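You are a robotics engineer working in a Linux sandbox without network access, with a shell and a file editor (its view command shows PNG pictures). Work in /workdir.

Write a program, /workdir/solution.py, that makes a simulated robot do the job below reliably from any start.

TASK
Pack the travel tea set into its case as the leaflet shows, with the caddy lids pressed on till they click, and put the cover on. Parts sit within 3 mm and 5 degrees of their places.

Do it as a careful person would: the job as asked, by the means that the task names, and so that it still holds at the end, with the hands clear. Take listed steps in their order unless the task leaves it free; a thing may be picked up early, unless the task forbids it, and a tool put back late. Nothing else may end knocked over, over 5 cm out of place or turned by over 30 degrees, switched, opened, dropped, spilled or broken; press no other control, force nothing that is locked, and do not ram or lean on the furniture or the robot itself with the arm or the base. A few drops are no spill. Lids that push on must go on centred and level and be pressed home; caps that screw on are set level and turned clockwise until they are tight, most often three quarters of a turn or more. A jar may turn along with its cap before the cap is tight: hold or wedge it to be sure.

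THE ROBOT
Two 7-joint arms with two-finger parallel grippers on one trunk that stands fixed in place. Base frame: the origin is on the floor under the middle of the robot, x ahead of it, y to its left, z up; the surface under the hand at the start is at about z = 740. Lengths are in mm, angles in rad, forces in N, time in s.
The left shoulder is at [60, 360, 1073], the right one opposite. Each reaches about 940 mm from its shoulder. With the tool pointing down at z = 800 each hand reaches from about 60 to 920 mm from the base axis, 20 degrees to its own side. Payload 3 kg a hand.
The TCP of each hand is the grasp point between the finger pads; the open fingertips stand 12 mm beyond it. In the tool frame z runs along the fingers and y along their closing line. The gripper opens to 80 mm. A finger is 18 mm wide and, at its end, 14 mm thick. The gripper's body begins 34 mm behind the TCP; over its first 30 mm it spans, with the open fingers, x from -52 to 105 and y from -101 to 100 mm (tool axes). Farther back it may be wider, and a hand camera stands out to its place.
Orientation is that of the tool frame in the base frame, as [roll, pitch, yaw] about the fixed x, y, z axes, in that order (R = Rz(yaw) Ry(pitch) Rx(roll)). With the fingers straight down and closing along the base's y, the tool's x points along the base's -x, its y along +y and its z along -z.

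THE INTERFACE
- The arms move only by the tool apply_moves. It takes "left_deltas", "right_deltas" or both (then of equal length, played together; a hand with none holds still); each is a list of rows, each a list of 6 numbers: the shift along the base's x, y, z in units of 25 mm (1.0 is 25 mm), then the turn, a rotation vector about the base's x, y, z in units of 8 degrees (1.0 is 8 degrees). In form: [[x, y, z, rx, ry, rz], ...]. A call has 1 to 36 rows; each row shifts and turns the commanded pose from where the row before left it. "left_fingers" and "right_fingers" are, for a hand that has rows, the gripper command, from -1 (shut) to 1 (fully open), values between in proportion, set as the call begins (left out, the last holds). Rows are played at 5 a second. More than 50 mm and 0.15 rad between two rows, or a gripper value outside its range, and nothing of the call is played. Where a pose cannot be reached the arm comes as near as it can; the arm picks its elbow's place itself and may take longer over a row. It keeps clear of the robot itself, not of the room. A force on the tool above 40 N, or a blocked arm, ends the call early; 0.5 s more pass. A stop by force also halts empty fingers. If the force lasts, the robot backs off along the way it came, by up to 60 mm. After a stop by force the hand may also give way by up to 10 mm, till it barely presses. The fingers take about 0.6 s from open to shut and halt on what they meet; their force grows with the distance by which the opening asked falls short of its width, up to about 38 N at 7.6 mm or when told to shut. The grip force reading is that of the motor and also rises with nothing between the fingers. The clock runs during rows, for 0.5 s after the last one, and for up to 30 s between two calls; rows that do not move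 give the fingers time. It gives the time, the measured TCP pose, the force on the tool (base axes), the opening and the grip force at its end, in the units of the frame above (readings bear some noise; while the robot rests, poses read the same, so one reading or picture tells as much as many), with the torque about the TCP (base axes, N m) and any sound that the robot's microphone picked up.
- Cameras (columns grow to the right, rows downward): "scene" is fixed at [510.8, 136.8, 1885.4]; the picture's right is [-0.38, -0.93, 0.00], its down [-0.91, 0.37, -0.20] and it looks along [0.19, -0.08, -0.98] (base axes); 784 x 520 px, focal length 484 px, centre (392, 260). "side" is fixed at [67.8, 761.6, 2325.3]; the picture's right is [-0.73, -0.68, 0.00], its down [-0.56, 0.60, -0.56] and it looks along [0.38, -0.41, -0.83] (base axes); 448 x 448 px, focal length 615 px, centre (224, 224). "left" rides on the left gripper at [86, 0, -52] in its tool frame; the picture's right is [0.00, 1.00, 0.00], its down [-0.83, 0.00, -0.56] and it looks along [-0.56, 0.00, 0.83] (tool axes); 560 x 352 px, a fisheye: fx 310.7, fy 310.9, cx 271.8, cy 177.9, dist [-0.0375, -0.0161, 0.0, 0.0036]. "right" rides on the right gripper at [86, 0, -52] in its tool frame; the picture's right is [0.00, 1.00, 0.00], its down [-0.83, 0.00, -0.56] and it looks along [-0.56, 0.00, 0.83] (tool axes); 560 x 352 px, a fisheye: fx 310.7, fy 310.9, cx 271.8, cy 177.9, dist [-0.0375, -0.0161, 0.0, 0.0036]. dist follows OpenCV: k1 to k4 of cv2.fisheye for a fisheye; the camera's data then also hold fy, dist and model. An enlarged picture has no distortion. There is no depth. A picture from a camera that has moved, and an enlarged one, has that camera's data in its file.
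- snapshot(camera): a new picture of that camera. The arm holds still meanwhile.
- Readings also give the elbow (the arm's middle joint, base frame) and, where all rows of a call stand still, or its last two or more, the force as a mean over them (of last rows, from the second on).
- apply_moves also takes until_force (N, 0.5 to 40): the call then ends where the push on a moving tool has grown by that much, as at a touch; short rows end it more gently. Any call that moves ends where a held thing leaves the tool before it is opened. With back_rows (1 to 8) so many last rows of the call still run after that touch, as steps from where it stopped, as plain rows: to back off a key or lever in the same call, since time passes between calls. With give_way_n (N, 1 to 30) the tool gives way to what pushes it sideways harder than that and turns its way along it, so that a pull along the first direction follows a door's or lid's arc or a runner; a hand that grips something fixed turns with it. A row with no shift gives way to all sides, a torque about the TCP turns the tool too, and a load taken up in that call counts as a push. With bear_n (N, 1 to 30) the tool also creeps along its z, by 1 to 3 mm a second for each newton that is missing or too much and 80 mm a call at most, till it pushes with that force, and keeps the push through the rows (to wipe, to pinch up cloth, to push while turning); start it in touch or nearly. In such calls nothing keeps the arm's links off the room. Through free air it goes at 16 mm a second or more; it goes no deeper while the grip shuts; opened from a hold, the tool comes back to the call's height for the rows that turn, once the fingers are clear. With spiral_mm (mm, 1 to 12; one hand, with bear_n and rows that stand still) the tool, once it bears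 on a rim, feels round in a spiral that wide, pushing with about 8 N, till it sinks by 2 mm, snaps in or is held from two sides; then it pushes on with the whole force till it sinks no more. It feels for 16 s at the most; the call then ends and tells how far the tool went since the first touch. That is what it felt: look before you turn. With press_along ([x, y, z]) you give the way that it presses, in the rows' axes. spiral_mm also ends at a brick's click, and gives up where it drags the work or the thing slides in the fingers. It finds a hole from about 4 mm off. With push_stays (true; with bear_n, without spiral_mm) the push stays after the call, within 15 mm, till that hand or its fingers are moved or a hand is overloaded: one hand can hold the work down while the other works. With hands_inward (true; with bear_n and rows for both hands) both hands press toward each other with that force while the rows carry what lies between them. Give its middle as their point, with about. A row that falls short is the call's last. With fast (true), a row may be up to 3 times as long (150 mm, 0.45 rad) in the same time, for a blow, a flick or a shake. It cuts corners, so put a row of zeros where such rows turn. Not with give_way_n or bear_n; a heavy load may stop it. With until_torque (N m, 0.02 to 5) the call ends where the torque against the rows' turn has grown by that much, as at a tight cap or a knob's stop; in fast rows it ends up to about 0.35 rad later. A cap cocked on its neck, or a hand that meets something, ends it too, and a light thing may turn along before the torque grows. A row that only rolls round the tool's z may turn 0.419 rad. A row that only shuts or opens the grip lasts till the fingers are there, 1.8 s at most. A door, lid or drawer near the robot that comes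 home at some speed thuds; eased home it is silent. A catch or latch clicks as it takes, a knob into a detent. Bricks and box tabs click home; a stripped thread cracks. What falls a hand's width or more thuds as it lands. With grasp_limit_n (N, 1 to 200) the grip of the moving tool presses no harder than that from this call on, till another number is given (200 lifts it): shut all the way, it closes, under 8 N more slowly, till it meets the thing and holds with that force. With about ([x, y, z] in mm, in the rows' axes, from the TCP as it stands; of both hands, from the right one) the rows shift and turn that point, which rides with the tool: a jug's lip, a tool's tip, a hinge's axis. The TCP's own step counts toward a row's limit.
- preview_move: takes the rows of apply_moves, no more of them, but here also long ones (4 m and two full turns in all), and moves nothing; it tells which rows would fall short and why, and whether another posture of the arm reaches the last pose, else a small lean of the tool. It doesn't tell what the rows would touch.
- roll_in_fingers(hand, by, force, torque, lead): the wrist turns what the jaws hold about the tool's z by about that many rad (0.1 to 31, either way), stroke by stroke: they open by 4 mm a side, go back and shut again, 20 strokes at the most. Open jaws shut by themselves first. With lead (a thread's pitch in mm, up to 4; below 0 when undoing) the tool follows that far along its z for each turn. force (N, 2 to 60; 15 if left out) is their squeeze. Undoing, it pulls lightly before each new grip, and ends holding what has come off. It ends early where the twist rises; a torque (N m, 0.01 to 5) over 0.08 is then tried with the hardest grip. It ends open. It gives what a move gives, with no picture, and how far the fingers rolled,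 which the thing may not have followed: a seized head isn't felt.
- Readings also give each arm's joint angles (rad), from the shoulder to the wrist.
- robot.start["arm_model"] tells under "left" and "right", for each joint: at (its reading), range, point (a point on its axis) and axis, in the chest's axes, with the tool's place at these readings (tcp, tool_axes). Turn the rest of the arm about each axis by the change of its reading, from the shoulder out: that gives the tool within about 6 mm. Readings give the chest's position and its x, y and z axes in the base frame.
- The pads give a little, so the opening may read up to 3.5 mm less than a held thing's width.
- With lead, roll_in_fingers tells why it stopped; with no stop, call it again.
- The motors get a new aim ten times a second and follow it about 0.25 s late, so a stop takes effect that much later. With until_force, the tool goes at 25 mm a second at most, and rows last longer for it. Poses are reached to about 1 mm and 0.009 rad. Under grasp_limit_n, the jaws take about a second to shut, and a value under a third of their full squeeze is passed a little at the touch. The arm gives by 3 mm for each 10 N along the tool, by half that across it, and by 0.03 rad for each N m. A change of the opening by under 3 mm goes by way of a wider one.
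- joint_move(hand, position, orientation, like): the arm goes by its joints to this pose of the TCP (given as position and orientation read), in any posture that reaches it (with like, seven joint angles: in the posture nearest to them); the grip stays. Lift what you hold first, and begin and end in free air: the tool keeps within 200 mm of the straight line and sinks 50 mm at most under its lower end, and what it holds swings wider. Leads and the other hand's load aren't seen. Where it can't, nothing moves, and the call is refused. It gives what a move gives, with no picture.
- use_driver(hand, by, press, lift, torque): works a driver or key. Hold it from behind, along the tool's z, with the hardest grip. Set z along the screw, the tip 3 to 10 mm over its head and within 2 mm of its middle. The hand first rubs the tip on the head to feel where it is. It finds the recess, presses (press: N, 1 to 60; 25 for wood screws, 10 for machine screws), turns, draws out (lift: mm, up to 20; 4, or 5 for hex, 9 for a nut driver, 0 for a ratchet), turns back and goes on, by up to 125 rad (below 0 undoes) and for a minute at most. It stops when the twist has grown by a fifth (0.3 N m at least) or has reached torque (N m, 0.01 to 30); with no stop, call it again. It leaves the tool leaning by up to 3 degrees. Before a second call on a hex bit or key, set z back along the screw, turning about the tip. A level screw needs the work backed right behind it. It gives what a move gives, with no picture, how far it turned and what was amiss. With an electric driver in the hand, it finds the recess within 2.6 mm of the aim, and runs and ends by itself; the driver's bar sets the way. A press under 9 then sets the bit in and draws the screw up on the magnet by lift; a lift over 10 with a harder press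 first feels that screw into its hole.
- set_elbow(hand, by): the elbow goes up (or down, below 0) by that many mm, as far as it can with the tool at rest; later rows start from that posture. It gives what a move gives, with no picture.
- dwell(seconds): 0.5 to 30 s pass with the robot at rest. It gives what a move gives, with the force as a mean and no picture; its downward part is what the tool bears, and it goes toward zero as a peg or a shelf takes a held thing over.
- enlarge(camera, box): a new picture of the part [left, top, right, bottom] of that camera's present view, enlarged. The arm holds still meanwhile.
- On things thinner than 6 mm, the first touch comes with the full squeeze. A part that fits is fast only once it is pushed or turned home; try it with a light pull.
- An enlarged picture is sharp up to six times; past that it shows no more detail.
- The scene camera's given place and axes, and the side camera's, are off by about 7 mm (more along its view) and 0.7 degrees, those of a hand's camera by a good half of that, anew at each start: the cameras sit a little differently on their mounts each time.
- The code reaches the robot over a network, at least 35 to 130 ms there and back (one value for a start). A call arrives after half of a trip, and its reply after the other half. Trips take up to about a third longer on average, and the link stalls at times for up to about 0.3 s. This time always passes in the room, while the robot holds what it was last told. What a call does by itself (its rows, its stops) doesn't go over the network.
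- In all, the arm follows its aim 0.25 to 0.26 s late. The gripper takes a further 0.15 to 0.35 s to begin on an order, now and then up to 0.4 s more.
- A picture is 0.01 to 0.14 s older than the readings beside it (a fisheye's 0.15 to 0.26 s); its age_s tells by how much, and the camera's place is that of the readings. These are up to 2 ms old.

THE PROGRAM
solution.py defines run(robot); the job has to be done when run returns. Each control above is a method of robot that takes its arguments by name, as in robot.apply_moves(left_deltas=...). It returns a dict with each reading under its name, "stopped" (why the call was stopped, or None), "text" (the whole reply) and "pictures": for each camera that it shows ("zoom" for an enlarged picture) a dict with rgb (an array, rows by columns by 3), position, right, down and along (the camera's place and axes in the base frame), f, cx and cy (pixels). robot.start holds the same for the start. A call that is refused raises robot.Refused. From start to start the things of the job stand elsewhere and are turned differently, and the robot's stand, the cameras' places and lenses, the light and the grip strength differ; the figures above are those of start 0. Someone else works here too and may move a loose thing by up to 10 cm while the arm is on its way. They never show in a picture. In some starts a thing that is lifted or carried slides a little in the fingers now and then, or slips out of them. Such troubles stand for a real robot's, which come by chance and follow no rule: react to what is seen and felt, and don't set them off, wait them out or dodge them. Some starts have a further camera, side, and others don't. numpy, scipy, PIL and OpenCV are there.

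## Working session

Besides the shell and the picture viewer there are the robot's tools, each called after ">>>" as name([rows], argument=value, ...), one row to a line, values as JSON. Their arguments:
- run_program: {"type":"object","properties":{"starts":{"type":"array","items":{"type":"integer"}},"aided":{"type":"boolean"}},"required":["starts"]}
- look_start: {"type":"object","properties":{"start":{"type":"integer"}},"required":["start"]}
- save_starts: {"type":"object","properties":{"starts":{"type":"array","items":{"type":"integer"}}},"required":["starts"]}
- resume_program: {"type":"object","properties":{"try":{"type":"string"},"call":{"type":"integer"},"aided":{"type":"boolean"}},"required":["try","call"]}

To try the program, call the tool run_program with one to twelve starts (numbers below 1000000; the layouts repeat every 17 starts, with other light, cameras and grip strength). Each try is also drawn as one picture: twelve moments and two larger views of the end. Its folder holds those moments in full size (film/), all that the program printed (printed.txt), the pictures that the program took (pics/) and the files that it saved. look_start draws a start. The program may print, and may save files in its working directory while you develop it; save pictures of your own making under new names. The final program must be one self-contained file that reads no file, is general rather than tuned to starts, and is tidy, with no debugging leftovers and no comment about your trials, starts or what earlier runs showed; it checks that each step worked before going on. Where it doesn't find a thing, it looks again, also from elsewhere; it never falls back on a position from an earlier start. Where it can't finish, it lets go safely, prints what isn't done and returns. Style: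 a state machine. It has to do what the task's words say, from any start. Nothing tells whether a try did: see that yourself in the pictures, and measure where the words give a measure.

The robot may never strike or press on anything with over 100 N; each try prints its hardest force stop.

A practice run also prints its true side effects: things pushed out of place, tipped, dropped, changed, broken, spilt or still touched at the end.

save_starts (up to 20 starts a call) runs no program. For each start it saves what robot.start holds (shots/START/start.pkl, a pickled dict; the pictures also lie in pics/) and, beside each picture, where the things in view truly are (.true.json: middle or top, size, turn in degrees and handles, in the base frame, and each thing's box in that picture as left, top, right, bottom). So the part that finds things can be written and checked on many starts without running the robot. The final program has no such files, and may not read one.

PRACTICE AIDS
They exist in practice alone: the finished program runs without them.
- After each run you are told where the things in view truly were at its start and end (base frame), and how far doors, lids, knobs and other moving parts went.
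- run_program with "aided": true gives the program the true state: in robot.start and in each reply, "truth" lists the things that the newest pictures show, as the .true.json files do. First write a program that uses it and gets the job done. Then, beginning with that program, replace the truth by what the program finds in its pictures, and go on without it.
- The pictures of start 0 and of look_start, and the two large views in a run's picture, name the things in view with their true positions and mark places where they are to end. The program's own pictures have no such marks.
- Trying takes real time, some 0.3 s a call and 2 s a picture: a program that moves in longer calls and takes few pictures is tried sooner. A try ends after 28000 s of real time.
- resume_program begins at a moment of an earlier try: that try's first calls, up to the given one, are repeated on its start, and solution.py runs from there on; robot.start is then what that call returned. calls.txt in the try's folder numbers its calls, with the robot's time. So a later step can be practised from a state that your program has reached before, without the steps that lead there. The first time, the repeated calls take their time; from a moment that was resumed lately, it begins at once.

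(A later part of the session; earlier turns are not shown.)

View /workdir/runs/025_start102/film/10_1318s.png

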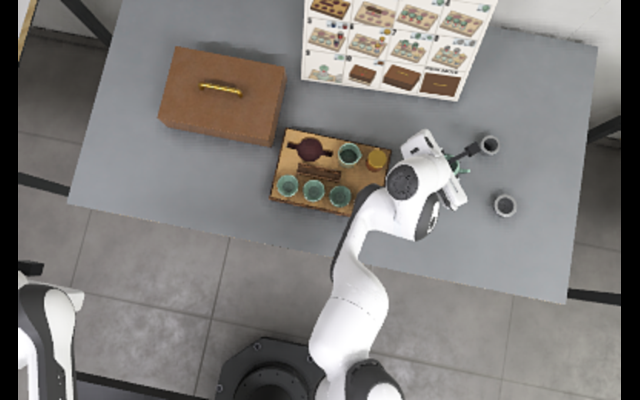

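```bash
cd /workdir && wc -l src/*.py && cat src/a_shapes.py
```

```text
   447 src/a_shapes.py
   280 src/b_vision.py
   240 src/c_search.py
   227 src/d_robot.py
   251 src/e_plan.py
   749 src/f_job.py
  2194 total
"""Packs the travel tea set into its case in the leaflet's order and puts the cover on.

Lengths are in mm and angles in rad. A pose is a 4 x 4 matrix in the base frame.
Every thing has a 3-D model that is fitted to the edges in the pictures.
"""
from dataclasses import dataclass
from enum import Enum, auto
from functools import cached_property
from itertools import islice

import cv2
import numpy as np
from scipy.optimize import least_squares, linear_sum_assignment
from scipy.spatial.transform import Rotation

DEG = np.pi / 180
UP = np.array([0.0, 0.0, 1.0])


# ---------------------------------------------------------------- poses

def rot(vector):
    return Rotation.from_rotvec(vector).as_matrix()


def rotvec(matrix):
    return Rotation.from_matrix(matrix).as_rotvec()


def make_pose(position=(0, 0, 0), matrix=np.eye(3)):
    pose = np.eye(4)
    pose[:3, :3], pose[:3, 3] = matrix, position
    return pose


def upright(x, y, z, yaw=0.0):
    return make_pose((x, y, z), rot(UP * yaw))


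def shifted(pose, shift):
    return make_pose(pose[:3, 3] + shift, pose[:3, :3])


def nudged(pose, step):
    """The pose shifted by step[:3] and turned about its own origin by step[3:] (base axes)."""
    return make_pose(pose[:3, 3] + step[:3], rot(step[3:]) @ pose[:3, :3])


def difference(pose, origin):
    """The step that nudges origin onto pose."""
    return np.r_[pose[:3, 3] - origin[:3, 3], rotvec(pose[:3, :3] @ origin[:3, :3].T)]


def inverse(pose):
    return np.linalg.inv(pose)


def carry(pose, points):
    return points @ pose[:3, :3].T + pose[:3, 3]


def norm(vectors):
    return np.linalg.norm(vectors, axis=-1)


def unit(vectors):
    return vectors / (norm(vectors)[..., None] + 1e-12)


def wrap(angle, period=2 * np.pi):
    return (angle + period / 2) % period - period / 2


def yaw_of(pose):
    return np.arctan2(pose[1, 0] - pose[0, 1], pose[0, 0] + pose[1, 1])


def lean_of(pose):
    return np.arccos(np.clip(pose[2, 2], -1, 1))


def heading(angle):
    return np.stack([np.cos(angle), np.sin(angle), np.zeros_like(angle)], -1)


def along(corners, spacing):
    """Evenly spread points on a polyline, with their tangents."""
    corners = np.asarray(corners, float)
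    points, tangents = [], []
    for a, b in zip(corners[:-1], corners[1:]):
        count = max(1, round(norm(b - a) / spacing))
        points.append(a + (np.arange(count)[:, None] + 0.5) / count * (b - a))
        tangents.append(np.tile(unit(b - a), (count, 1)))
    return np.vstack(points), np.vstack(tangents)


def joined(pairs):
    return tuple(np.vstack(column) for column in zip(*pairs))


def circle(x, y, z, radius, spacing):
    angle = np.linspace(0, 2 * np.pi, max(12, round(2 * np.pi * radius / spacing)), endpoint=False)
    return radius * heading(angle) + (x, y, z), heading(angle + np.pi / 2)


def rectangle(x0, x1, y0, y1, z, spacing):
    return along([(x0, y0, z), (x1, y0, z), (x1, y1, z), (x0, y1, z), (x0, y0, z)], spacing)


# ---------------------------------------------------------------- solids
# A solid gives its signed distance, points on its skin, and the edges seen from an eye point.

class Section:
    """A polygon with a table of its signed distances."""
    CELL, MARGIN = 0.25, 6.0

    def __init__(self, corners):
        self.corners = np.array(corners, float)
        self.low = self.corners.min(0) - self.MARGIN
        self.high = self.corners.max(0) + self.MARGIN
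        columns, rows = np.rint((self.high - self.low) / self.CELL).astype(int) + 1
        mask = np.zeros((rows, columns), np.uint8)
        cv2.fillPoly(mask, [np.rint((self.corners - self.low) / self.CELL).astype(np.int32)], 1)
        outside, inside = (cv2.distanceTransform(m, cv2.DIST_L2, 5) for m in (1 - mask, mask))
        self.table = (outside - np.maximum(inside - 1, 0)) * self.CELL

    def distance(self, a, b):
        ca, cb = np.clip(a, self.low[0], self.high[0]), np.clip(b, self.low[1], self.high[1])
        rows = np.rint((cb - self.low[1]) / self.CELL).astype(int)
        columns = np.rint((ca - self.low[0]) / self.CELL).astype(int)
        return self.table[rows, columns] + np.maximum(abs(a - ca), abs(b - cb))


class Lathe:
    """A profile of (radius, height) turned about z; it starts and ends on the axis, from below."""

    def __init__(self, profile, creases):
        self.profile, self.creases = np.array(profile, float), creases
        self.section = Section(np.vstack([self.profile, self.profile[::-1] * (-1, 1)]))
        self.normals = unit(np.diff(self.profile, axis=0))[:, ::-1] * (1, -1)

    def distance(self, points):
        return self.section.distance(np.hypot(points[..., 0], points[..., 1]), points[..., 2])

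    def skin(self, spacing):
        rings = np.vstack([along(self.profile, spacing)[0], self.profile[1:-1]])
        return np.vstack([circle(0, 0, z, r, spacing)[0] for r, z in rings])

    def edges(self, eye):
        found = []
        for i, (r, z) in enumerate(self.profile[1:-1], 1):
            points, tangents = circle(0, 0, z, r, 2.5)
            sight = eye - points
            outward = (sight[:, :2] * points[:, :2]).sum(1) / r
            below, above = (nr * outward + nz * sight[:, 2] > 0 for nr, nz in self.normals[i - 1:i + 1])
            keep = (below != above) | (below & (i in self.creases))
            found.append((points[keep], tangents[keep]))
        for (r0, z0), (r1, z1), (nr, nz) in zip(self.profile, self.profile[1:], self.normals):
            cosine = (nr * r0 + nz * (z0 - eye[2])) / (nr * np.hypot(eye[0], eye[1]) + 1e-9)
            if abs(cosine) < 1 and abs(z1 - z0) > 2.5:
                for angle in np.arctan2(eye[1], eye[0]) + np.arccos(cosine) * np.array([-1, 1]):
                    found.append(along([r0 * heading(angle) + UP * z0, r1 * heading(angle) + UP * z1], 2.5))
        return joined(found)


class LippedLathe(Lathe):
    """A lathe whose rim is drawn out to a pouring lip toward +x."""

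    def _drawn_out(self, points, sign=1):
        angle = np.arctan2(points[..., 1], points[..., 0])
        share = np.clip(1 + (points[..., 2] - self.profile[:, 1].max()) / 18, 0, 1)
        return points + sign * (4.1 * share * np.exp(-(angle / 0.19) ** 2))[..., None] * heading(angle)

    def distance(self, points):
        return super().distance(self._drawn_out(points, -1))

    def skin(self, spacing):
        return self._drawn_out(super().skin(spacing))

    def edges(self, eye):
        points, tangents = super().edges(eye)
        return self._drawn_out(points), unit(self._drawn_out(points + 0.1 * tangents) - self._drawn_out(points))


class Tube:
    """A round bar along knots of (x, z, radius) in the plane y = 0."""

    def __init__(self, knots, has_mouth=False):
        self.knots, self.has_mouth = np.array([(x, 0, z, r) for x, z, r in knots], float), has_mouth

    def distance(self, points):
        nearest = np.inf
        for a, b in zip(self.knots, self.knots[1:]):
            run = b[:3] - a[:3]
            share = np.clip((points - a[:3]) @ run / (run @ run), 0, 1)
            gap = norm(points - a[:3] - share[..., None] * run) - a[3] - share * (b[3] - a[3])
            nearest = np.minimum(nearest, gap)
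        return nearest

    def skin(self, spacing):
        spine, tangents = along(self.knots, spacing)
        across = np.cross(unit(tangents[:, :3]), (0, 1, 0))
        angles = np.arange(0, 2 * np.pi, min(spacing / self.knots[:, 3].max(), 1.0))
        return np.vstack([spine[:, :3] + spine[:, 3:] * (np.cos(a) * across + (0, np.sin(a), 0)) for a in angles])

    def edges(self, eye):
        spine, tangents = along(self.knots, 2.0)
        middle, radius, tangents = spine[:, :3], spine[:, 3:], unit(tangents[:, :3])
        side = np.cross(tangents, unit(eye - middle))
        keep = norm(side) > 0.4
        flanks = [((middle + sign * radius * unit(side))[keep], tangents[keep]) for sign in (-1, 1)]
        axes = np.array([np.cross((0, 1, 0), tangents[-1]), (0, 1, 0), tangents[-1]])
        mouth, run = circle(0, 0, 0, radius[-1, 0], 2.0)
        return joined(flanks + [(self.knots[-1, :3] + mouth @ axes, run @ axes)] * self.has_mouth)


class Bar:
    """A section of (y, z) drawn out along x."""

    def __init__(self, corners, half_length, creases):
        self.section, self.half = Section(corners), half_length
        self.ring = np.array(corners + corners[:1], float)
        lines = [along([(-half_length, *corners[i]), (half_length, *corners[i])], 5.0) for i in creases]
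        ends = [along(np.c_[np.full(len(self.ring), x), self.ring], 2.0) for x in (-half_length, half_length)]
        self.lines = joined(lines + ends)

    def distance(self, points):
        return np.maximum(self.section.distance(points[..., 1], points[..., 2]), abs(points[..., 0]) - self.half)

    def skin(self, spacing):
        ring = np.vstack([along(self.ring, spacing)[0], self.ring])
        places = np.linspace(-self.half, self.half, round(2 * self.half / spacing) + 1)
        return np.vstack([np.c_[np.full(len(ring), x), ring] for x in places])

    def edges(self, eye):
        return self.lines


class Block:
    """A box between two corners, with the edges that are to be looked for."""

    def __init__(self, low, high, lines=(np.empty((0, 3)), np.empty((0, 3)))):
        self.low, self.high, self.lines = np.minimum(low, high), np.maximum(low, high), lines

    def distance(self, points):
        return np.maximum(self.low - points, points - self.high).max(-1)

    def skin(self, spacing):
        ticks = [np.linspace(a, b, int(np.ceil((b - a) / spacing)) + 1) for a, b in zip(self.low, self.high)]
        faces = [[t[[0, -1]] if i == k else t for i, t in enumerate(ticks)] for k in range(3)]
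        return np.vstack([np.stack(np.meshgrid(*face), -1).reshape(-1, 3) for face in faces])

    def edges(self, eye):
        return self.lines


class Hood(Block):
    """A box that is open below."""

    def skin(self, spacing):
        points = super().skin(spacing)
        return points[(points[:, 2] > self.low[2]) | (abs(points[:, :2]) == self.high[:2]).any(1)]


# ---------------------------------------------------------------- the tea set

CASE_TOP, CASE_RIM, POCKET_FLOOR, SLOT_FLOOR, COVER_TOP = 36.0, 26.0, 18.0, 29.0, 80.5
POCKETS = {"cup 1": (-98, -56, 22), "cup 2": (-32, -56, 22), "cup 3": (34, -56, 22),
           "blue": (103, -50, 23), "red": (103, 50, 23), "pitcher": (34, 50, 28), "teapot": (-66, 50, 33)}
SCOOP_SLOT, TEAPOT_SLOT = (-86, 26, -20, 10), (-126, -6, 41, 59)


def depth_in_pockets(points):
    """How far points of the case's frame lie inside the outline of a pocket (below 0: outside all)."""
    x, y = points[..., 0], points[..., 1]
    depths = [r - np.hypot(x - px, y - py) for px, py, r in POCKETS.values()]
    depths += [np.minimum.reduce([x - x0, x1 - x, y - y0, y1 - y]) for x0, x1, y0, y1 in (SCOOP_SLOT, TEAPOT_SLOT)]
    return np.max(depths, 0)


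class Insert(Block):
    """The case's cork insert with its pockets."""

    def __init__(self):
        outlines = [circle(x, y, CASE_TOP, r, 5.0) for x, y, r in POCKETS.values()]
        outlines += [rectangle(*box, CASE_TOP, 5.0) for box in (SCOOP_SLOT, TEAPOT_SLOT, (-135, 135, -90, 90))]
        points, tangents = joined(outlines)
        keep = depth_in_pockets(points) < 0.1
        super().__init__((-135, -90, POCKET_FLOOR), (135, 90, CASE_TOP), (points[keep], tangents[keep]))

    def distance(self, points):
        return np.maximum(super().distance(points), depth_in_pockets(points))

    def skin(self, spacing):
        points = super().skin(spacing)
        return points[depth_in_pockets(points) < 0]


@dataclass(eq=False)
class Kind:
    """A sort of thing. Its frame stands in the middle of its foot, z up."""
    name: str
    colour: str
    solids: list
    period: float = 0.0     # the turn about z after which it looks the same; 0 for a round thing
    rims: tuple = ()        # (radius, height) of the circles that it shows from above
    width: float = 0.0      # between the pads
    grips: tuple = ()       # (height of the fingertips, offset of the pads from its axis, cost)
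    mouth: tuple = ()       # (radius, height) of the opening by which it can be drawn along the table
    spread: float = 5.0     # by how much the fingers open to leave it
    across: bool = False    # the pads must close along its y
    squeeze: float = 20.0
    hold: tuple = (0, 0, 0, 0)      # x, y, z and turn of the frame in which the grips are given

    def distance(self, points):
        return np.min([solid.distance(points) for solid in self.solids], 0)

    def edges(self, eye):
        return joined([solid.edges(eye) for solid in self.solids])

    @cached_property
    def body(self):
        """The kind without handle or spout."""
        return Kind(self.name, self.colour, self.solids[:1], self.period if self.period < 6 else 0.0)

    @cached_property
    def resting(self):
        """For each lean in degrees, the lean at which it comes to rest when it is let go on the table."""
        leans, skin = np.arange(181), self.body.skin - self.body.skin.mean(0)
        heights = -(np.outer(np.cos(leans * DEG), skin[:, 2]) + np.outer(np.sin(leans * DEG), skin[:, 0])).min(1)
        for _ in range(90):
            near = np.clip(leans[:, None] + (0, -2, 2), 0, 180)
            leans = near[np.arange(181), heights[near].argmin(1)]
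        return leans

    @cached_property
    def fine_skin(self):
        return np.vstack([solid.skin(1.3) for solid in self.solids])

    @cached_property
    def skin(self):
        spacing = 4.0 if self.radius < 100 else 12.0
        return np.vstack([solid.skin(spacing) for solid in self.solids])

    @cached_property
    def radius(self):
        return max(norm(solid.skin(6.0)[:, :2]).max() for solid in self.solids)

    @cached_property
    def height(self):
        return max(solid.skin(6.0)[:, 2].max() for solid in self.solids)


def caddy(colour):
    body = Lathe([(0, 0), (20, 0), (22, 2), (22, 50), (20, 50), (20, 57.3), (18.4, 59), (0, 59)], (4,))
    return Kind(colour + " caddy", colour, [body], rims=((20, 57.3),), width=44,
                grips=((30, 0, 0), (37, 0, 1)))


CASE = Kind("case", "cork", [Insert(), Block((-141, -96, 0), (141, 96, POCKET_FLOOR))]
            + [Block((x, -96, 0), (x * 141 / 135, 96, CASE_RIM)) for x in (-135, 135)]
            + [Block((-141, y, 0), (141, y * 96 / 90, CASE_RIM)) for y in (-90, 90)], 2 * np.pi,
            width=25, grips=((24, 0, 0), (28, 0, 2)), spread=15.0, across=True, squeeze=30.0,
            hold=(1, -56, 0, np.pi / 2))
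COVER = Kind("cover", "wood", [
    Hood((-141, -96, 0), (141, 96, COVER_TOP), joined(
        [rectangle(-141, 141, -96, 96, z, 7.0) for z in (0, COVER_TOP)]
        + [along([(x, y, 0), (x, y, COVER_TOP)], 7.0) for x in (-141, 141) for y in (-96, 96)])),
    Tube([(-50, COVER_TOP, 6), (-50, 98, 6), (-46.5, 106.5, 6), (-38, 110, 6),
          (38, 110, 6), (46.5, 106.5, 6), (50, 98, 6), (50, COVER_TOP, 6)])],
    np.pi, width=12, grips=((101, 0, 0),), spread=20.0, across=True, squeeze=200.0)
SCOOP = Kind("scoop", "wood", [
    Bar([(-8.7, 0), (8.7, 0), (14, 5.4), (14, 17.8), (11, 17.8), (11, 7.7), (7.3, 3.4), (-7.3, 3.4), (-11, 7.7),
         (-11, 17.8), (-14, 17.8), (-14, 5.4)], 55, (2, 3, 4, 9, 10, 11))],
    np.pi, width=28, across=True,
    grips=((11, 0, 0), (12.5, 0, 1), (11, 12, 0.5), (11, 24, 1.2), (11, 34, 2.2), (11, 44, 4)))
CUP = Kind("cup", "green", [
    Lathe([(0, 0), (12.1, 0), (13.3, 1), (26.3, 30.9), (25.7, 32), (24.3, 32), (23.9, 31.1), (13.9, 9.3), (0, 9.3)],
          (7,))],
    rims=((26.3, 31.5),), width=53, grips=((23, 0, 0), (25, 0, 1)), mouth=(21.0, 31.5))
BLUE_CADDY, RED_CADDY = caddy("blue"), caddy("red")
CADDY_LID = Kind("caddy lid", "gold", [
    Lathe([(0, 9.5), (20.3, 9.5), (20.3, 0), (23, 0), (23, 12.2), (21.5, 14.4), (0, 14.4)], (5,))],
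    rims=((23, 12.2),), width=46, grips=((2.5, 0, 0), (4, 0, 1)), squeeze=30.0)
PITCHER = Kind("pitcher", "green", [
    LippedLathe([(0, 0), (24, 0), (27, 2.8), (27, 57.1), (26.3, 58), (24.5, 58), (24, 57.1), (24, 5.2), (0, 5.2)],
                (7,))],
    2 * np.pi, rims=((27, 57.5), (24.3, 57.5)), width=54, grips=((30, 0, 0), (38, 0, 1)), mouth=(24.0, 57.5))
TEAPOT = Kind("teapot", "green", [
    Lathe([(0, 0), (22, 0), (31.7, 14.2), (31.7, 33.5), (24.2, 49.2), (22.7, 50.2), (21.4, 49.1), (29.5, 33),
           (29.5, 14), (21, 3), (0, 3)], (6,)),
    Tube([(-30, 36.5, 3.3), (-44, 39.3, 3.3), (-50.6, 37.8, 3.3), (-54.2, 31, 3.3), (-53.4, 23, 3.3),
          (-48.1, 17.2, 3.3), (-32, 14.7, 3.3)]),
    Tube([(32, 22.3, 6.4), (41.1, 25.8, 5.8), (44.7, 28.9, 5.5), (53.3, 46.8, 3.5)], True)],
    2 * np.pi, rims=((21.5, 49.2),), width=64, squeeze=30.0,
    grips=((22.5, 0, 0), (25, 0, 1), (22.5, 5, 1.5), (27, 0, 3), (13, 0, 0), (13, 6, 1)), mouth=(21.4, 49.1))
STRAINER = Kind("strainer", "steel", [
    Lathe([(0, 0), (14.5, 0), (23, 13), (23, 17.6), (28.7, 17.6), (28.7, 26.6), (21, 26.6), (21, 14), (13.4, 2.4),
           (0, 2.4)], (4, 5, 6, 8))],
    rims=((28.7, 26.6), (21, 26.6)), width=57.6, grips=((16, 0, 0), (19.5, 0, 1)), mouth=(21.0, 26.6))
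INFUSER = Kind("infuser", "steel", [
    Lathe([(0, 0), (16.5, 0), (20, 5), (20, 34.3), (24.1, 34.3), (24.1, 43.3), (17.8, 43.3), (17.8, 2), (0, 2)],
          (4, 5, 6))],
    rims=((24.1, 43.3), (17.8, 43.3)), width=48.2, grips=((35.5, 0, 0), (37, 0, 1)), mouth=(17.8, 43.3))
TEAPOT_LID = Kind("teapot lid", "green", [
    Lathe([(0, 0), (15, 0), (16.5, 2), (16.5, 6), (24.3, 6), (24.3, 8.8), (6, 14.5), (7, 17), (7, 24.4), (5.8, 25.6),
           (0, 25.6)], ())],
    rims=((24.3, 7.5),), width=14, grips=((16.5, 0, 0), (18, 0, 1)))


@dataclass(eq=False)
class Thing:
    kind: Kind
    pose: np.ndarray
    match: float = 0.0      # the share of its edges that the last fit found
    edges_seen: int = 0     # how many points of its edges that fit had in view

    @property
    def position(self):
        return self.pose[:3, 3]

    @property
    def middle(self):
        return carry(self.pose, UP * self.kind.height / 2)

    @property
    def toppled(self):
        return lean_of(self.pose) > 25 * DEG

    def distance(self, points):
        return self.kind.distance(carry(inverse(self.pose), points))

    def skin(self):
        return carry(self.pose, self.kind.skin)


def fingers(opening):
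    """Both fingers in the tool frame, each as a pad and two steps of its shank."""
    half = opening / 2
    steps = ((9, 0, 14.5, 12, -6), (10, 0, 21, -6, -14), (11, 0, 26.5, -14, -34))
    return [Block((-x, side * (half + inner), z0), (x, side * (half + outer), z1))
            for side in (-1, 1) for x, inner, outer, z0, z1 in steps]


HAND_BODY = [Block((-19, -103, -34), (19, 103, -60)), Block((-26, -103, -60), (26, 103, -105)),
             Block((-52, -17, -43), (-27, 17, -86)), Block((26, -16, -70), (76, 16, -100)),
             Block((74, -16, -46), (109, 16, -85)), Block((-48, -48, -105), (48, 48, -200))]
```

```bash
cd /workdir && cat src/b_vision.py
```

```text
# ---------------------------------------------------------------- pictures

def sample(image, pixels):
    """Bilinear values of an image at an array of pixels."""
    flat = pixels.reshape(-1, 2).astype(np.float32)
    grid = np.pad(flat, ((0, -len(flat) % 1000 or 1000), (0, 0))).reshape(-1, 1000, 2)
    values = cv2.remap(image, grid, None, cv2.INTER_LINEAR, borderMode=cv2.BORDER_REPLICATE)
    return values.reshape(-1, *image.shape[2:])[:len(flat)].reshape(*pixels.shape[:-1], *image.shape[2:])


class Lens:
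    """A camera's place and projection, with the correction (shift, turn) of its mount."""

    def __init__(self, data, mount):
        self.data = data
        u, _, vt = np.linalg.svd(np.array([data["right"], data["down"], data["along"]]))
        self.given_axes = u @ vt
        self.centre = np.array([data["cx"], data["cy"]]) - 0.5
        self.size = np.array(data["rgb"].shape[1::-1])
        self.remount(mount)

    def remount(self, mount):
        self.mount, self.axes = mount, rot(mount[3:]) @ self.given_axes
        self.eye = self.data["position"] + mount[:3] @ self.given_axes

    def project(self, points):
        local = (points - self.eye) @ self.axes.T
        if self.data.get("model") != "fisheye":
            return self.centre + self.data["f"] * local[..., :2] / np.maximum(local[..., 2:], 1.0)
        angle = np.arctan2(norm(local[..., :2]), local[..., 2])
        bent = angle * (1 + sum(k * angle ** (2 * i + 2) for i, k in enumerate(self.data["dist"])))
        return self.centre + unit(local[..., :2]) * bent[..., None] * (self.data["f"], self.data["fy"])

    def pixels_per_mm(self, point):
        return self.data["f"] / max((point - self.eye) @ self.axes[2], 20.0)

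    def covers(self, pixels, border=3):
        return ((pixels > border) & (pixels < self.size - 1 - border)).all(-1)


class View(Lens):
    """An undistorted picture. blockers are things of the robot that hide parts of it."""
    FAINT = 7.0     # an edge of this many grey levels counts half

    def __init__(self, data, mount, blockers=()):
        super().__init__(data, mount)
        self.blockers, self.image = list(blockers), data["rgb"]

    @cached_property
    def smooth(self):
        return cv2.GaussianBlur(self.image.astype(np.float32), (0, 0), 0.7)

    def window(self, pixels, margin):
        """The part of the picture that holds the pixels, and its first corner."""
        low = np.clip(pixels.reshape(-1, 2).min(0) - margin, 0, self.size - 2).astype(int)
        high = np.clip(pixels.reshape(-1, 2).max(0) + margin, low + 2, self.size).astype(int)
        return self.image[low[1]:high[1], low[0]:high[0]], low

    def part(self, points):
        """The view cut down to the points."""
        image, (left, top) = self.window(self.project(points), 4)
        data = dict(self.data, rgb=image.copy(), cx=self.data["cx"] - left, cy=self.data["cy"] - top)
        return View(data, self.mount, self.blockers)

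    def edges_at(self, pixels, blur):
        """The edge field at an array of pixels."""
        image, corner = self.window(pixels, 4 * blur + 6)
        return sample(edge_field(image, blur), pixels - corner)

    def painted(self, pixels, radius):
        """A mask of the picture that is set within the radius of the pixels."""
        mask = np.ones(self.image.shape[:2], np.uint8)
        mask[tuple(np.rint(pixels[self.covers(pixels, 0)]).astype(int).T[::-1])] = 0
        return cv2.distanceTransform(mask, cv2.DIST_L2, 3) <= radius

    def on_plane(self, pixels, z):
        rays = np.concatenate([(pixels - self.centre) / self.data["f"], np.ones_like(pixels[..., :1])], -1) @ self.axes
        return self.eye + rays * ((z - self.eye[2]) / np.minimum(rays[..., 2:], -1e-3))

    def visible(self, points, owner, others):
        """Which points of the owner lie in the picture with nothing in front of them."""
        seen = self.covers(self.project(points))
        sight = unit(self.eye - points)
        for thing in [owner, *others, *self.blockers]:
            size = np.hypot(thing.kind.radius, thing.kind.height / 2) + 2
            ahead = ((thing.middle - points) * sight).sum(1)
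            near = seen & (ahead > -size) & (norm(thing.middle - points - ahead[:, None] * sight) < size)
            if near.any():
                steps = np.maximum(ahead[near, None] + np.linspace(-size, size, 48), 1.0)
                steps = np.minimum(steps, norm(self.eye - points[near])[:, None])
                depth = thing.distance(points[near, None] + steps[..., None] * sight[near, None]).min(1)
                seen[near] = depth > (-0.3 if thing is owner else 0.7)
        return seen

    def outline(self, thing, others):
        """The thing's visible edges: points in its own frame, their pixels and their normals."""
        points, tangents = thing.kind.edges(carry(inverse(thing.pose), self.eye))
        keep = self.visible(carry(thing.pose, points), thing, others)
        points, tangents = points[keep], tangents[keep]
        pixels = self.project(carry(thing.pose, points))
        run = unit(self.project(carry(thing.pose, points + 0.2 * tangents)) - pixels)
        return points, pixels, run[:, ::-1] * (-1, 1)

    def nearest_edges(self, pixels, normals, reach):
        """For each pixel, the way along its normal to the best edge within reach, and that edge's contrast."""
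        ticks = np.arange(-round(2 * reach) - 3, round(2 * reach) + 4) / 2
        colours = sample(self.smooth, pixels[:, None] + ticks[:, None] * normals[:, None])
        contrast = norm(colours[:, 4:] - colours[:, :-4])
        before, here, after, ticks = contrast[:, :-2], contrast[:, 1:-1], contrast[:, 2:], ticks[3:-3]
        merit = np.sqrt(here) * ((here >= before) & (here > after)) / (1 + (ticks / reach) ** 2)
        best = np.arange(len(pixels)), merit.argmax(1)
        bend = np.minimum(before[best] - 2 * here[best] + after[best], -1e-6)
        way = ticks[best[1]] + np.clip(0.25 * (before[best] - after[best]) / bend, -0.25, 0.25)
        return way, here[best] * (merit[best] > 0)


def edge_field(image, blur):
    """Per pixel, the doubled direction of the colour gradient; its length nears 1 on a clear edge."""
    blur = max(0.8, round(blur * 2) / 2)
    field = np.zeros((*image.shape[:2], 2), np.float32)
    strength = np.full(image.shape[:2], 3 * (2 * View.FAINT) ** 2, np.float32)
    for channel in range(3):
        smooth = cv2.GaussianBlur(image[..., channel].astype(np.float32), (0, 0), blur)
        gx, gy = (cv2.Sobel(smooth, cv2.CV_32F, i, 1 - i, scale=blur / 3.2) for i in (1, 0))
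        field[..., 0] += gx * gx - gy * gy
        field[..., 1] += 2 * gx * gy
        strength += gx * gx + gy * gy
    field /= strength[..., None]
    return field


def doubled(normals):
    return np.stack([normals[..., 0] ** 2 - normals[..., 1] ** 2, 2 * normals[..., 0] * normals[..., 1]], -1)


# ---------------------------------------------------------------- fitting models to pictures

def slide(thing, view, others, reach, cell, axes=np.eye(3)[:2]):
    """Shifts the thing over a grid along two axes to where its edges agree best. Returns the agreement."""
    points, pixels, normals = view.outline(thing, others)
    thing.match, thing.edges_seen = 0.0, len(points)
    if len(points) < 12:
        return 0.0
    world = carry(thing.pose, points)
    ticks = np.arange(-reach, reach + cell / 2, cell)
    shifts = np.stack(np.meshgrid(ticks, ticks), -1).reshape(-1, 2)
    slopes = np.stack([view.project(world + axis) - pixels for axis in axes])
    edges = view.edges_at(pixels + np.tensordot(shifts, slopes, 1), 0.6 * cell * view.pixels_per_mm(thing.middle))
    agreement = np.einsum("ijk,jk", edges, doubled(normals)) / len(points)
    thing.pose, thing.match = shifted(thing.pose, shifts[agreement.argmax()] @ axes), agreement.max()
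    return thing.match


def likeliest(trials):
    """The trial with the most edges found, less a price for those missed."""
    price = 0.55 * max(trial.match for trial in trials)
    return max(trials, key=lambda trial: trial.edges_seen * (trial.match - price))


def swivel(thing, view, others, turns, reach, cell):
    """Like slide, trying each of the turns about the thing's axis as well."""
    trials = [Thing(thing.kind, thing.pose @ upright(0, 0, 0, turn)) for turn in turns]
    for trial in trials:
        slide(trial, view, others, reach, cell)
    thing.pose = likeliest(trials).pose


STANDING = np.array([20, 20, 0.001, 1e-5, 1e-5, 0.3])
FREE = np.array([20, 20, 20, 0.3, 0.3, 0.3])


def fit(thing, views, others, slack=STANDING, reaches=(2.0, 1.2, 0.7, 0.5)):
    """Refines the thing's pose on the edges of the views and sets its match.

    slack is how far it may shift along and turn about the base axes for the price of one misfit edge.
    """
    pivot = make_pose(UP * thing.kind.height / 2)
    start, step = thing.pose @ pivot, np.zeros(6)
    probes = np.diag([0.1, 0.1, 0.1, 0.002, 0.002, 0.002])

    def placed(change):
        return nudged(start, change) @ inverse(pivot)

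    for reach in reaches:
        rows, misses, weights = [], [], []
        for view in views:
            scale = view.pixels_per_mm(thing.middle)
            points, pixels, normals = view.outline(thing, others)
            way, contrast = view.nearest_edges(pixels, normals, max(reach * scale, 1.5))
            slopes = [((view.project(carry(placed(step + p), points)) - pixels) * normals).sum(1) / p.sum()
                      for p in probes]
            spread = max(0.25 * reach * scale, 0.45)
            rows.append(np.stack(slopes, 1) / spread)
            misses.append(way / spread)
            weights.append(contrast ** 2 / (contrast ** 2 + View.FAINT ** 2))
        rows, misses, weights = np.vstack(rows), np.concatenate(misses), np.concatenate(weights)
        thing.edges_seen = len(misses)
        if len(misses) < 12:
            thing.match = 0.0
            return 0.0
        stiffness = np.diag(1 / np.asarray(slack, float) ** 2)
        if not thing.kind.period:
            stiffness[3:, 3:] += 1e8 * np.outer(thing.pose[:3, 2], thing.pose[:3, 2])
        change = np.zeros(6)
        for _ in range(6):
            trust = weights / (1 + (misses - rows @ change) ** 2)
            change = np.linalg.solve(rows.T * trust @ rows + stiffness, rows.T * trust @ misses - stiffness @ step)
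        step += change
        thing.pose = placed(step)
    thing.match = float(np.mean(weights * (abs(misses - rows @ change) < 2)))
    return thing.match


def fit_from(starts, kind, views, others, slack):
    """The best of the fits from several poses."""
    trials = [Thing(kind, pose) for pose in starts]
    for trial in trials:
        fit(trial, views, others, slack)
    return likeliest(trials)


def fit_well(thing, views, others, slack=STANDING):
    """Like fit; the scoop is jolted as well, since one of its parallel edges is easily taken for another."""
    fit(thing, views, others, slack)
    jolts = [(8, 0, 0, 0), (0, 3, 0, 0), (0, 0, 0, 0.055), (0, 1.5, 0, 0.03), (0, 1.5, 0, -0.03)]
    jolts += [(0, 0, 3, 0)] * (slack is FREE)
    for _ in range(3 if thing.kind is SCOOP else 0):
        starts = [thing.pose @ upright(*np.multiply(jolt, sign)) for jolt in jolts for sign in (-1, 1)]
        best = fit_from(starts, SCOOP, views, others, slack)
        if best.match < thing.match + 0.02:
            break
        thing.pose, thing.match, thing.edges_seen = best.pose, best.match, best.edges_seen
    return thing.match


def orient(thing, view, others, reach):
    """Finds a round thing, and the way that its spout or lip points."""
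    if slide(thing, view, others, reach, 1.0) < 0.25:
        return
    slack, first = np.array([20, 20, 2, 1e-5, 1e-5, 0.3]), Thing(thing.kind, thing.pose)
    fit(first, [view], others, slack)
    swivel(first, view, others, np.arange(0, 360, 3) * DEG, 0, 1.2)
    second = Thing(thing.kind, first.pose)
    swivel(second, view, others, np.arange(168, 193, 3) * DEG, 0, 1.2)
    best = fit_from([first.pose, second.pose], thing.kind, [view], others, slack)
    thing.pose = make_pose(thing.position, best.pose[:3, :3])


def calibrate(views, case, others, mount, case_slack):
    """Finds the correction of one camera's mount, and refines the case's pose, from its views of the case.

    Returns the correction and the misfit that is left, in pixels.
    """
    marks = []
    for view in views:
        seen = Thing(CASE, case.pose)
        swivel(seen, view, others, np.arange(-4.5, 4.6, 1.5) * DEG, 48, 3.0)
        if fit(seen, [view], others, FREE, (5, 3, 2, 1.2, 0.8, 0.8)) < 0.6:
            return mount, np.inf
        points, pixels, normals = view.outline(seen, others)
        way, contrast = view.nearest_edges(pixels, normals, 1.5)
        good = (contrast > 2 * View.FAINT) & (abs(way) < 1)
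        marks.append((view, points[good], (pixels + way[:, None] * normals)[good], normals[good]))
    slack = np.r_[5, 5, 5, np.full(3, 0.5 * DEG), case_slack]

    def misses(x):
        pose, found = nudged(case.pose, x[6:] * slack[6:]), []
        for view, points, pixels, normals in marks:
            view.remount(x[:6] * slack[:6])
            found.append(((view.project(carry(pose, points)) - pixels) * normals).sum(1))
        return np.concatenate([*found, x * 0.7])

    best = least_squares(misses, np.zeros(12))
    left = misses(best.x)[:-12]
    if norm(best.x[:6]) > 7:
        return mount, np.inf
    case.pose = nudged(case.pose, best.x[6:] * slack[6:])
    return best.x[:6] * slack[:6], float(np.sqrt(np.mean(left ** 2)))
```

```bash
cd /workdir && cat src/d_robot.py
```

```text
# ---------------------------------------------------------------- the robot

TOOL_DOWN = np.diag([-1.0, 1.0, -1.0])
CAMERA_PLACE = np.array([86.0, 0.0, -52.0])     # in the tool frame
CAMERA_AXIS = np.array([-0.5624, 0.0, 0.8269])
FULL_OPENING = 80.0
HIGH = 910.0        # at this height of the TCP the hand clears everything on the table
ROW_UNITS = np.repeat([25.0, 8 * DEG], 3)


class Trouble(Exception):
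    """Something did not go as planned; the job takes stock and tries again."""


def tool_axes(yaw, tilt=0.0, lean=0.0):
    """Fingers down, tilted about their closing line (above 0: the camera rises), then that line leaned and turned."""
    angles = np.stack(np.broadcast_arrays(yaw, lean, tilt), -1)
    return Rotation.from_euler("ZXY", angles.reshape(-1, 3)).as_matrix().reshape(*angles.shape, 3) @ TOOL_DOWN


class Arm:
    """One arm: its readings, its reach and its moves. Every move starts from the measured pose."""
    UPPER_ARM, FOREARM, FOREARM_BEND, WRIST_OFFSET, HAND_LENGTH = 326.6, 392.8, 0.2116, 88.0, 207.0

    def __init__(self, rig, name):
        self.rig, self.name, self.side = rig, name, 1 if name == "left" else -1
        self.shoulder = np.add(rig.start["chest position"], rig.start["arm_model"][name]["point"][0])

    def reading(self, what):
        return self.rig.readings[f"{self.name}_{what}"]

    @property
    def pose(self):
        return make_pose(self.reading("position"), Rotation.from_euler("xyz", self.reading("orientation")).as_matrix())

    @property
    def width(self):
        return self.reading("width")

    def bearing(self, position):
        return np.arctan2(position[..., 1] - self.shoulder[1], position[..., 0] - self.shoulder[0])

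    def posture(self, poses):
        """For tool poses, with the elbow up: the reach to spare, the sine of the wrist's bend and the hand's turn.

        The turn is that of the last joint: 0 with the camera toward the shoulder.
        """
        flange = poses[..., :3, 3] - self.HAND_LENGTH * poses[..., :3, 2]
        outward = unit(np.cross(poses[..., :3, 2], np.cross(UP, flange - self.shoulder)))
        line = flange - self.WRIST_OFFSET * outward - self.shoulder
        span = norm(line)
        cosine = (span ** 2 + self.FOREARM ** 2 - self.UPPER_ARM ** 2) / (2 * span * self.FOREARM)
        slope = np.arcsin(line[..., 2] / span) - np.arccos(np.clip(cosine, -1, 1)) - self.FOREARM_BEND
        forearm = unit(line * (1, 1, 0)) * np.cos(slope)[..., None] + UP * np.sin(slope)[..., None]
        turn = np.arctan2(-self.side * (outward * poses[..., :3, 1]).sum(-1), -(outward * poses[..., :3, 0]).sum(-1))
        spare = self.UPPER_ARM + self.FOREARM - span
        return spare, (forearm * outward).sum(-1), wrap(turn + np.pi / 4) - np.pi / 4

    def reaches(self, poses, spare=2.0):
        left, bend, turn = self.posture(poses)
        return (left > spare) & (left < 400) & (bend > -0.15) & (turn > -202 * DEG) & (turn < 105 * DEG)

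    def split(self, pose):
        """A pose as (x, y, z, yaw, tilt, lean), the yaw within the hand's range."""
        yaw, lean, tilt = Rotation.from_matrix(pose[:3, :3] @ TOOL_DOWN).as_euler("ZXY")
        middle = self.bearing(pose[:3, 3]) - self.side * np.pi / 4
        return np.r_[pose[:3, 3], wrap(yaw - middle) + middle, tilt, lean]

    def between(self, first, last, shares):
        a, b = self.split(first), self.split(last)
        return np.array([make_pose(x[:3], tool_axes(*x[3:])) for x in a + np.outer(shares, b - a)])

    def drawn_in(self, pose, radius):
        outward = (pose[:3, 3] - self.shoulder) * (1, 1, 0)
        return shifted(pose, -unit(outward) * max(norm(outward) - radius, 0))

    def way(self, first, last, wide_load=False):
        """The stops from first to last and the poses on the way.

        The hand is drawn in first if it cannot turn far out, or if its load would sweep the back of the table.
        """
        for radius in (2000, 780, 740, 700, 660, 620)[wide_load:]:
            stops = [first, self.drawn_in(first, radius), self.drawn_in(last, radius), last]
            poses = np.vstack([self.between(a, b, np.linspace(0, 1, 30)) for a, b in zip(stops, stops[1:])])
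            spare = self.posture(poses)[0]
            if spare.min() > min(spare[0], spare[-1], 10) - 1:
                break
        return stops, poses

    def route(self, stops, stride):
        """Poses, one a row, through the stops; the steps are shorter near each stop."""
        poses = [self.pose]
        for stop in stops:
            change = self.split(stop) - self.split(poses[-1])
            if len(poses) > 1 and not change.round(2).any():
                continue
            count = int(1.3 * max(norm(change[:3]) / stride, abs(change[3:]).sum() / 0.14)) + 1
            shares = np.arange(1, count + 1) / count
            poses += list(self.between(poses[-1], stop, shares - 0.28 * np.sin(2 * np.pi * shares) / (2 * np.pi)))
        return poses

    def apply(self, rows, opening=None, **options):
        if opening is not None:
            options[f"{self.name}_fingers"] = float(np.clip(2 * opening / FULL_OPENING - 1, -1, 1))
        return self.rig.call("apply_moves", **{f"{self.name}_deltas": np.round(rows, 5).tolist()}, **options)

    def play(self, stops, stride=46.0, rest=1, **options):
        """Goes through the stops. Returns why the arm stopped early, or None."""
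        poses = self.route(stops, stride)
        rows = [difference(b, a) / ROW_UNITS for a, b in zip(poses, poses[1:])] + [np.zeros(6)] * rest
        for first in range(0, len(rows), 36):
            stopped = self.apply(rows[first:first + 36], **options)["stopped"]
            if stopped:
                return stopped
        return None

    def move(self, *stops, **options):
        """Goes through the stops in free air."""
        for way in (stops, stops[-1:]):
            stopped = self.play(way, **options)
            if stopped:
                raise Trouble(f"the {self.name} arm {stopped}")
            if norm(difference(stops[-1], self.pose) / (6, 6, 6, 0.08, 0.08, 0.08)) < 1:
                return
        raise Trouble(f"the {self.name} arm did not get where it was sent")

    def swing(self, target, **options):
        """Goes to the target high over the table."""
        self.move(*self.way(shifted(self.pose, UP * max(HIGH - self.pose[2, 3], 0)), target)[0], **options)

    def trim(self, target, point=np.zeros(3), tolerance=0.5, turn=0.9 * DEG, tries=4):
        """Brings a point of the tool's frame to where the target has it. A turn smaller than the given one is left."""
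        for _ in range(tries):
            miss = carry(target, point) - carry(self.pose, point)
            if norm(difference(target, self.pose)[3:]) > turn:
                self.move(target)
            elif norm(miss * (1, 1, 0.6)) > tolerance:
                self.move(shifted(self.pose, miss))
            else:
                return

    def grip(self, opening, rows=4, **options):
        self.apply(np.zeros((rows, 6)), opening, **options)

    def viewpoint(self, target, distance, axes):
        """The tool pose from which the camera looks at the target; far out, it looks more aslant than asked."""
        across = unit(np.cross(target - self.shoulder, UP))
        for slant in np.arange(0, 50, 4) * DEG:
            turned = rot(across * slant) @ axes
            level, sight = target - turned @ CAMERA_PLACE, turned @ CAMERA_AXIS
            pose = make_pose(level - max(distance, (level[2] - HIGH) / min(sight[2], -0.3)) * sight, turned)
            if self.reaches(pose, 15):
                return pose
        return None

    def home(self):
        return make_pose(self.shoulder + (350, self.side * 70, -40), tool_axes(0.0))


def hand_part(block, tool):
    foot = np.r_[(block.low[:2] + block.high[:2]) / 2, block.low[2]]
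    return Thing(Kind("hand", "black", [Block(block.low - foot, block.high - foot)]), tool @ make_pose(foot))


class Rig:
    """The robot's arms and cameras."""

    def __init__(self, robot):
        self.robot, self.start, self.readings = robot, robot.start, dict(robot.start)
        self.arms = [Arm(self, "left"), Arm(self, "right")]
        self.mounts = {camera: np.zeros(6) for camera in ("scene", "left", "right")}

    def call(self, control, **arguments):
        reply = getattr(self.robot, control)(**arguments)
        self.readings.update({"heard": None, **reply})
        return reply

    def lens(self, camera):
        """The camera's whole view, from where it is now."""
        data = self.start["pictures"][camera]
        for arm in self.arms:
            if arm.name == camera:
                axes = Rotation.from_euler("xyz", self.start[f"{camera}_orientation"]).as_matrix()
                moved = arm.pose @ inverse(make_pose(self.start[f"{camera}_position"], axes))
                data = dict(data, position=carry(moved, data["position"]),
                            **{key: moved[:3, :3] @ data[key] for key in ("right", "down", "along")})
        return Lens(data, self.mounts[camera])

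    def _enlarge(self, camera, low, high):
        return self.call("enlarge", camera=camera, box=np.r_[low, high].round(1).tolist())["pictures"]["zoom"]

    def look(self, camera, points):
        """An enlarged picture of the part of the camera's view that holds the points."""
        lens = self.lens(camera)
        pixels = np.clip(lens.project(points), 0, lens.size)
        low, high = pixels.min(0) - 4, pixels.max(0) + 4
        half = np.maximum(high - low, 60) / 2
        middle = np.clip((low + high) / 2, np.minimum(half, lens.size / 2), np.maximum(lens.size - half, lens.size / 2))
        data = self._enlarge(camera, np.maximum(middle - half, 0), np.minimum(middle + half, lens.size))
        blockers = [hand_part(block, arm.pose) for arm in self.arms
                    for block in fingers(arm.width) + (HAND_BODY[:1] if arm.name == camera else HAND_BODY)]
        return View(data, self.mounts[camera], blockers)

    def panorama(self, corners, mm_per_pixel=0.8):
        """The scene camera's view of a flat region, put together from enlarged pictures."""
        lens = self.lens("scene")
        zoom = max(1.0, 1 / (mm_per_pixel * lens.pixels_per_mm(corners.mean(0))))
        outline = lens.project(corners).astype(np.float32)
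        low, high = np.maximum(outline.min(0), 0), np.minimum(outline.max(0), lens.size)
        tile = lens.size / zoom
        counts = np.ceil((high - low) / (tile - 2)).astype(int)
        whole = dict(lens.data, f=lens.data["f"] * zoom, cx=(lens.data["cx"] - low[0]) * zoom,
                     cy=(lens.data["cy"] - low[1]) * zoom)
        whole["rgb"] = np.zeros((*np.ceil((high - low) * zoom).astype(int)[::-1], 3), np.uint8)
        for index in np.ndindex(*counts):
            corner = np.minimum(low + (tile - 2) * index, lens.size - tile)
            square = (corner + tile * np.array([(0, 0), (1, 0), (1, 1), (0, 1)])).astype(np.float32)
            if cv2.intersectConvexConvex(square, cv2.convexHull(outline))[0] > 0:
                data = self._enlarge("scene", corner, corner + tile)
                scale = whole["f"] / data["f"]
                warp = np.array([[scale, 0, whole["cx"] - 0.5 - scale * (data["cx"] - 0.5)],
                                 [0, scale, whole["cy"] - 0.5 - scale * (data["cy"] - 0.5)]])
                cv2.warpAffine(data["rgb"], warp, whole["rgb"].shape[1::-1], whole["rgb"], cv2.INTER_LINEAR,
                               cv2.BORDER_TRANSPARENT)
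        return View(whole, self.mounts["scene"])
```

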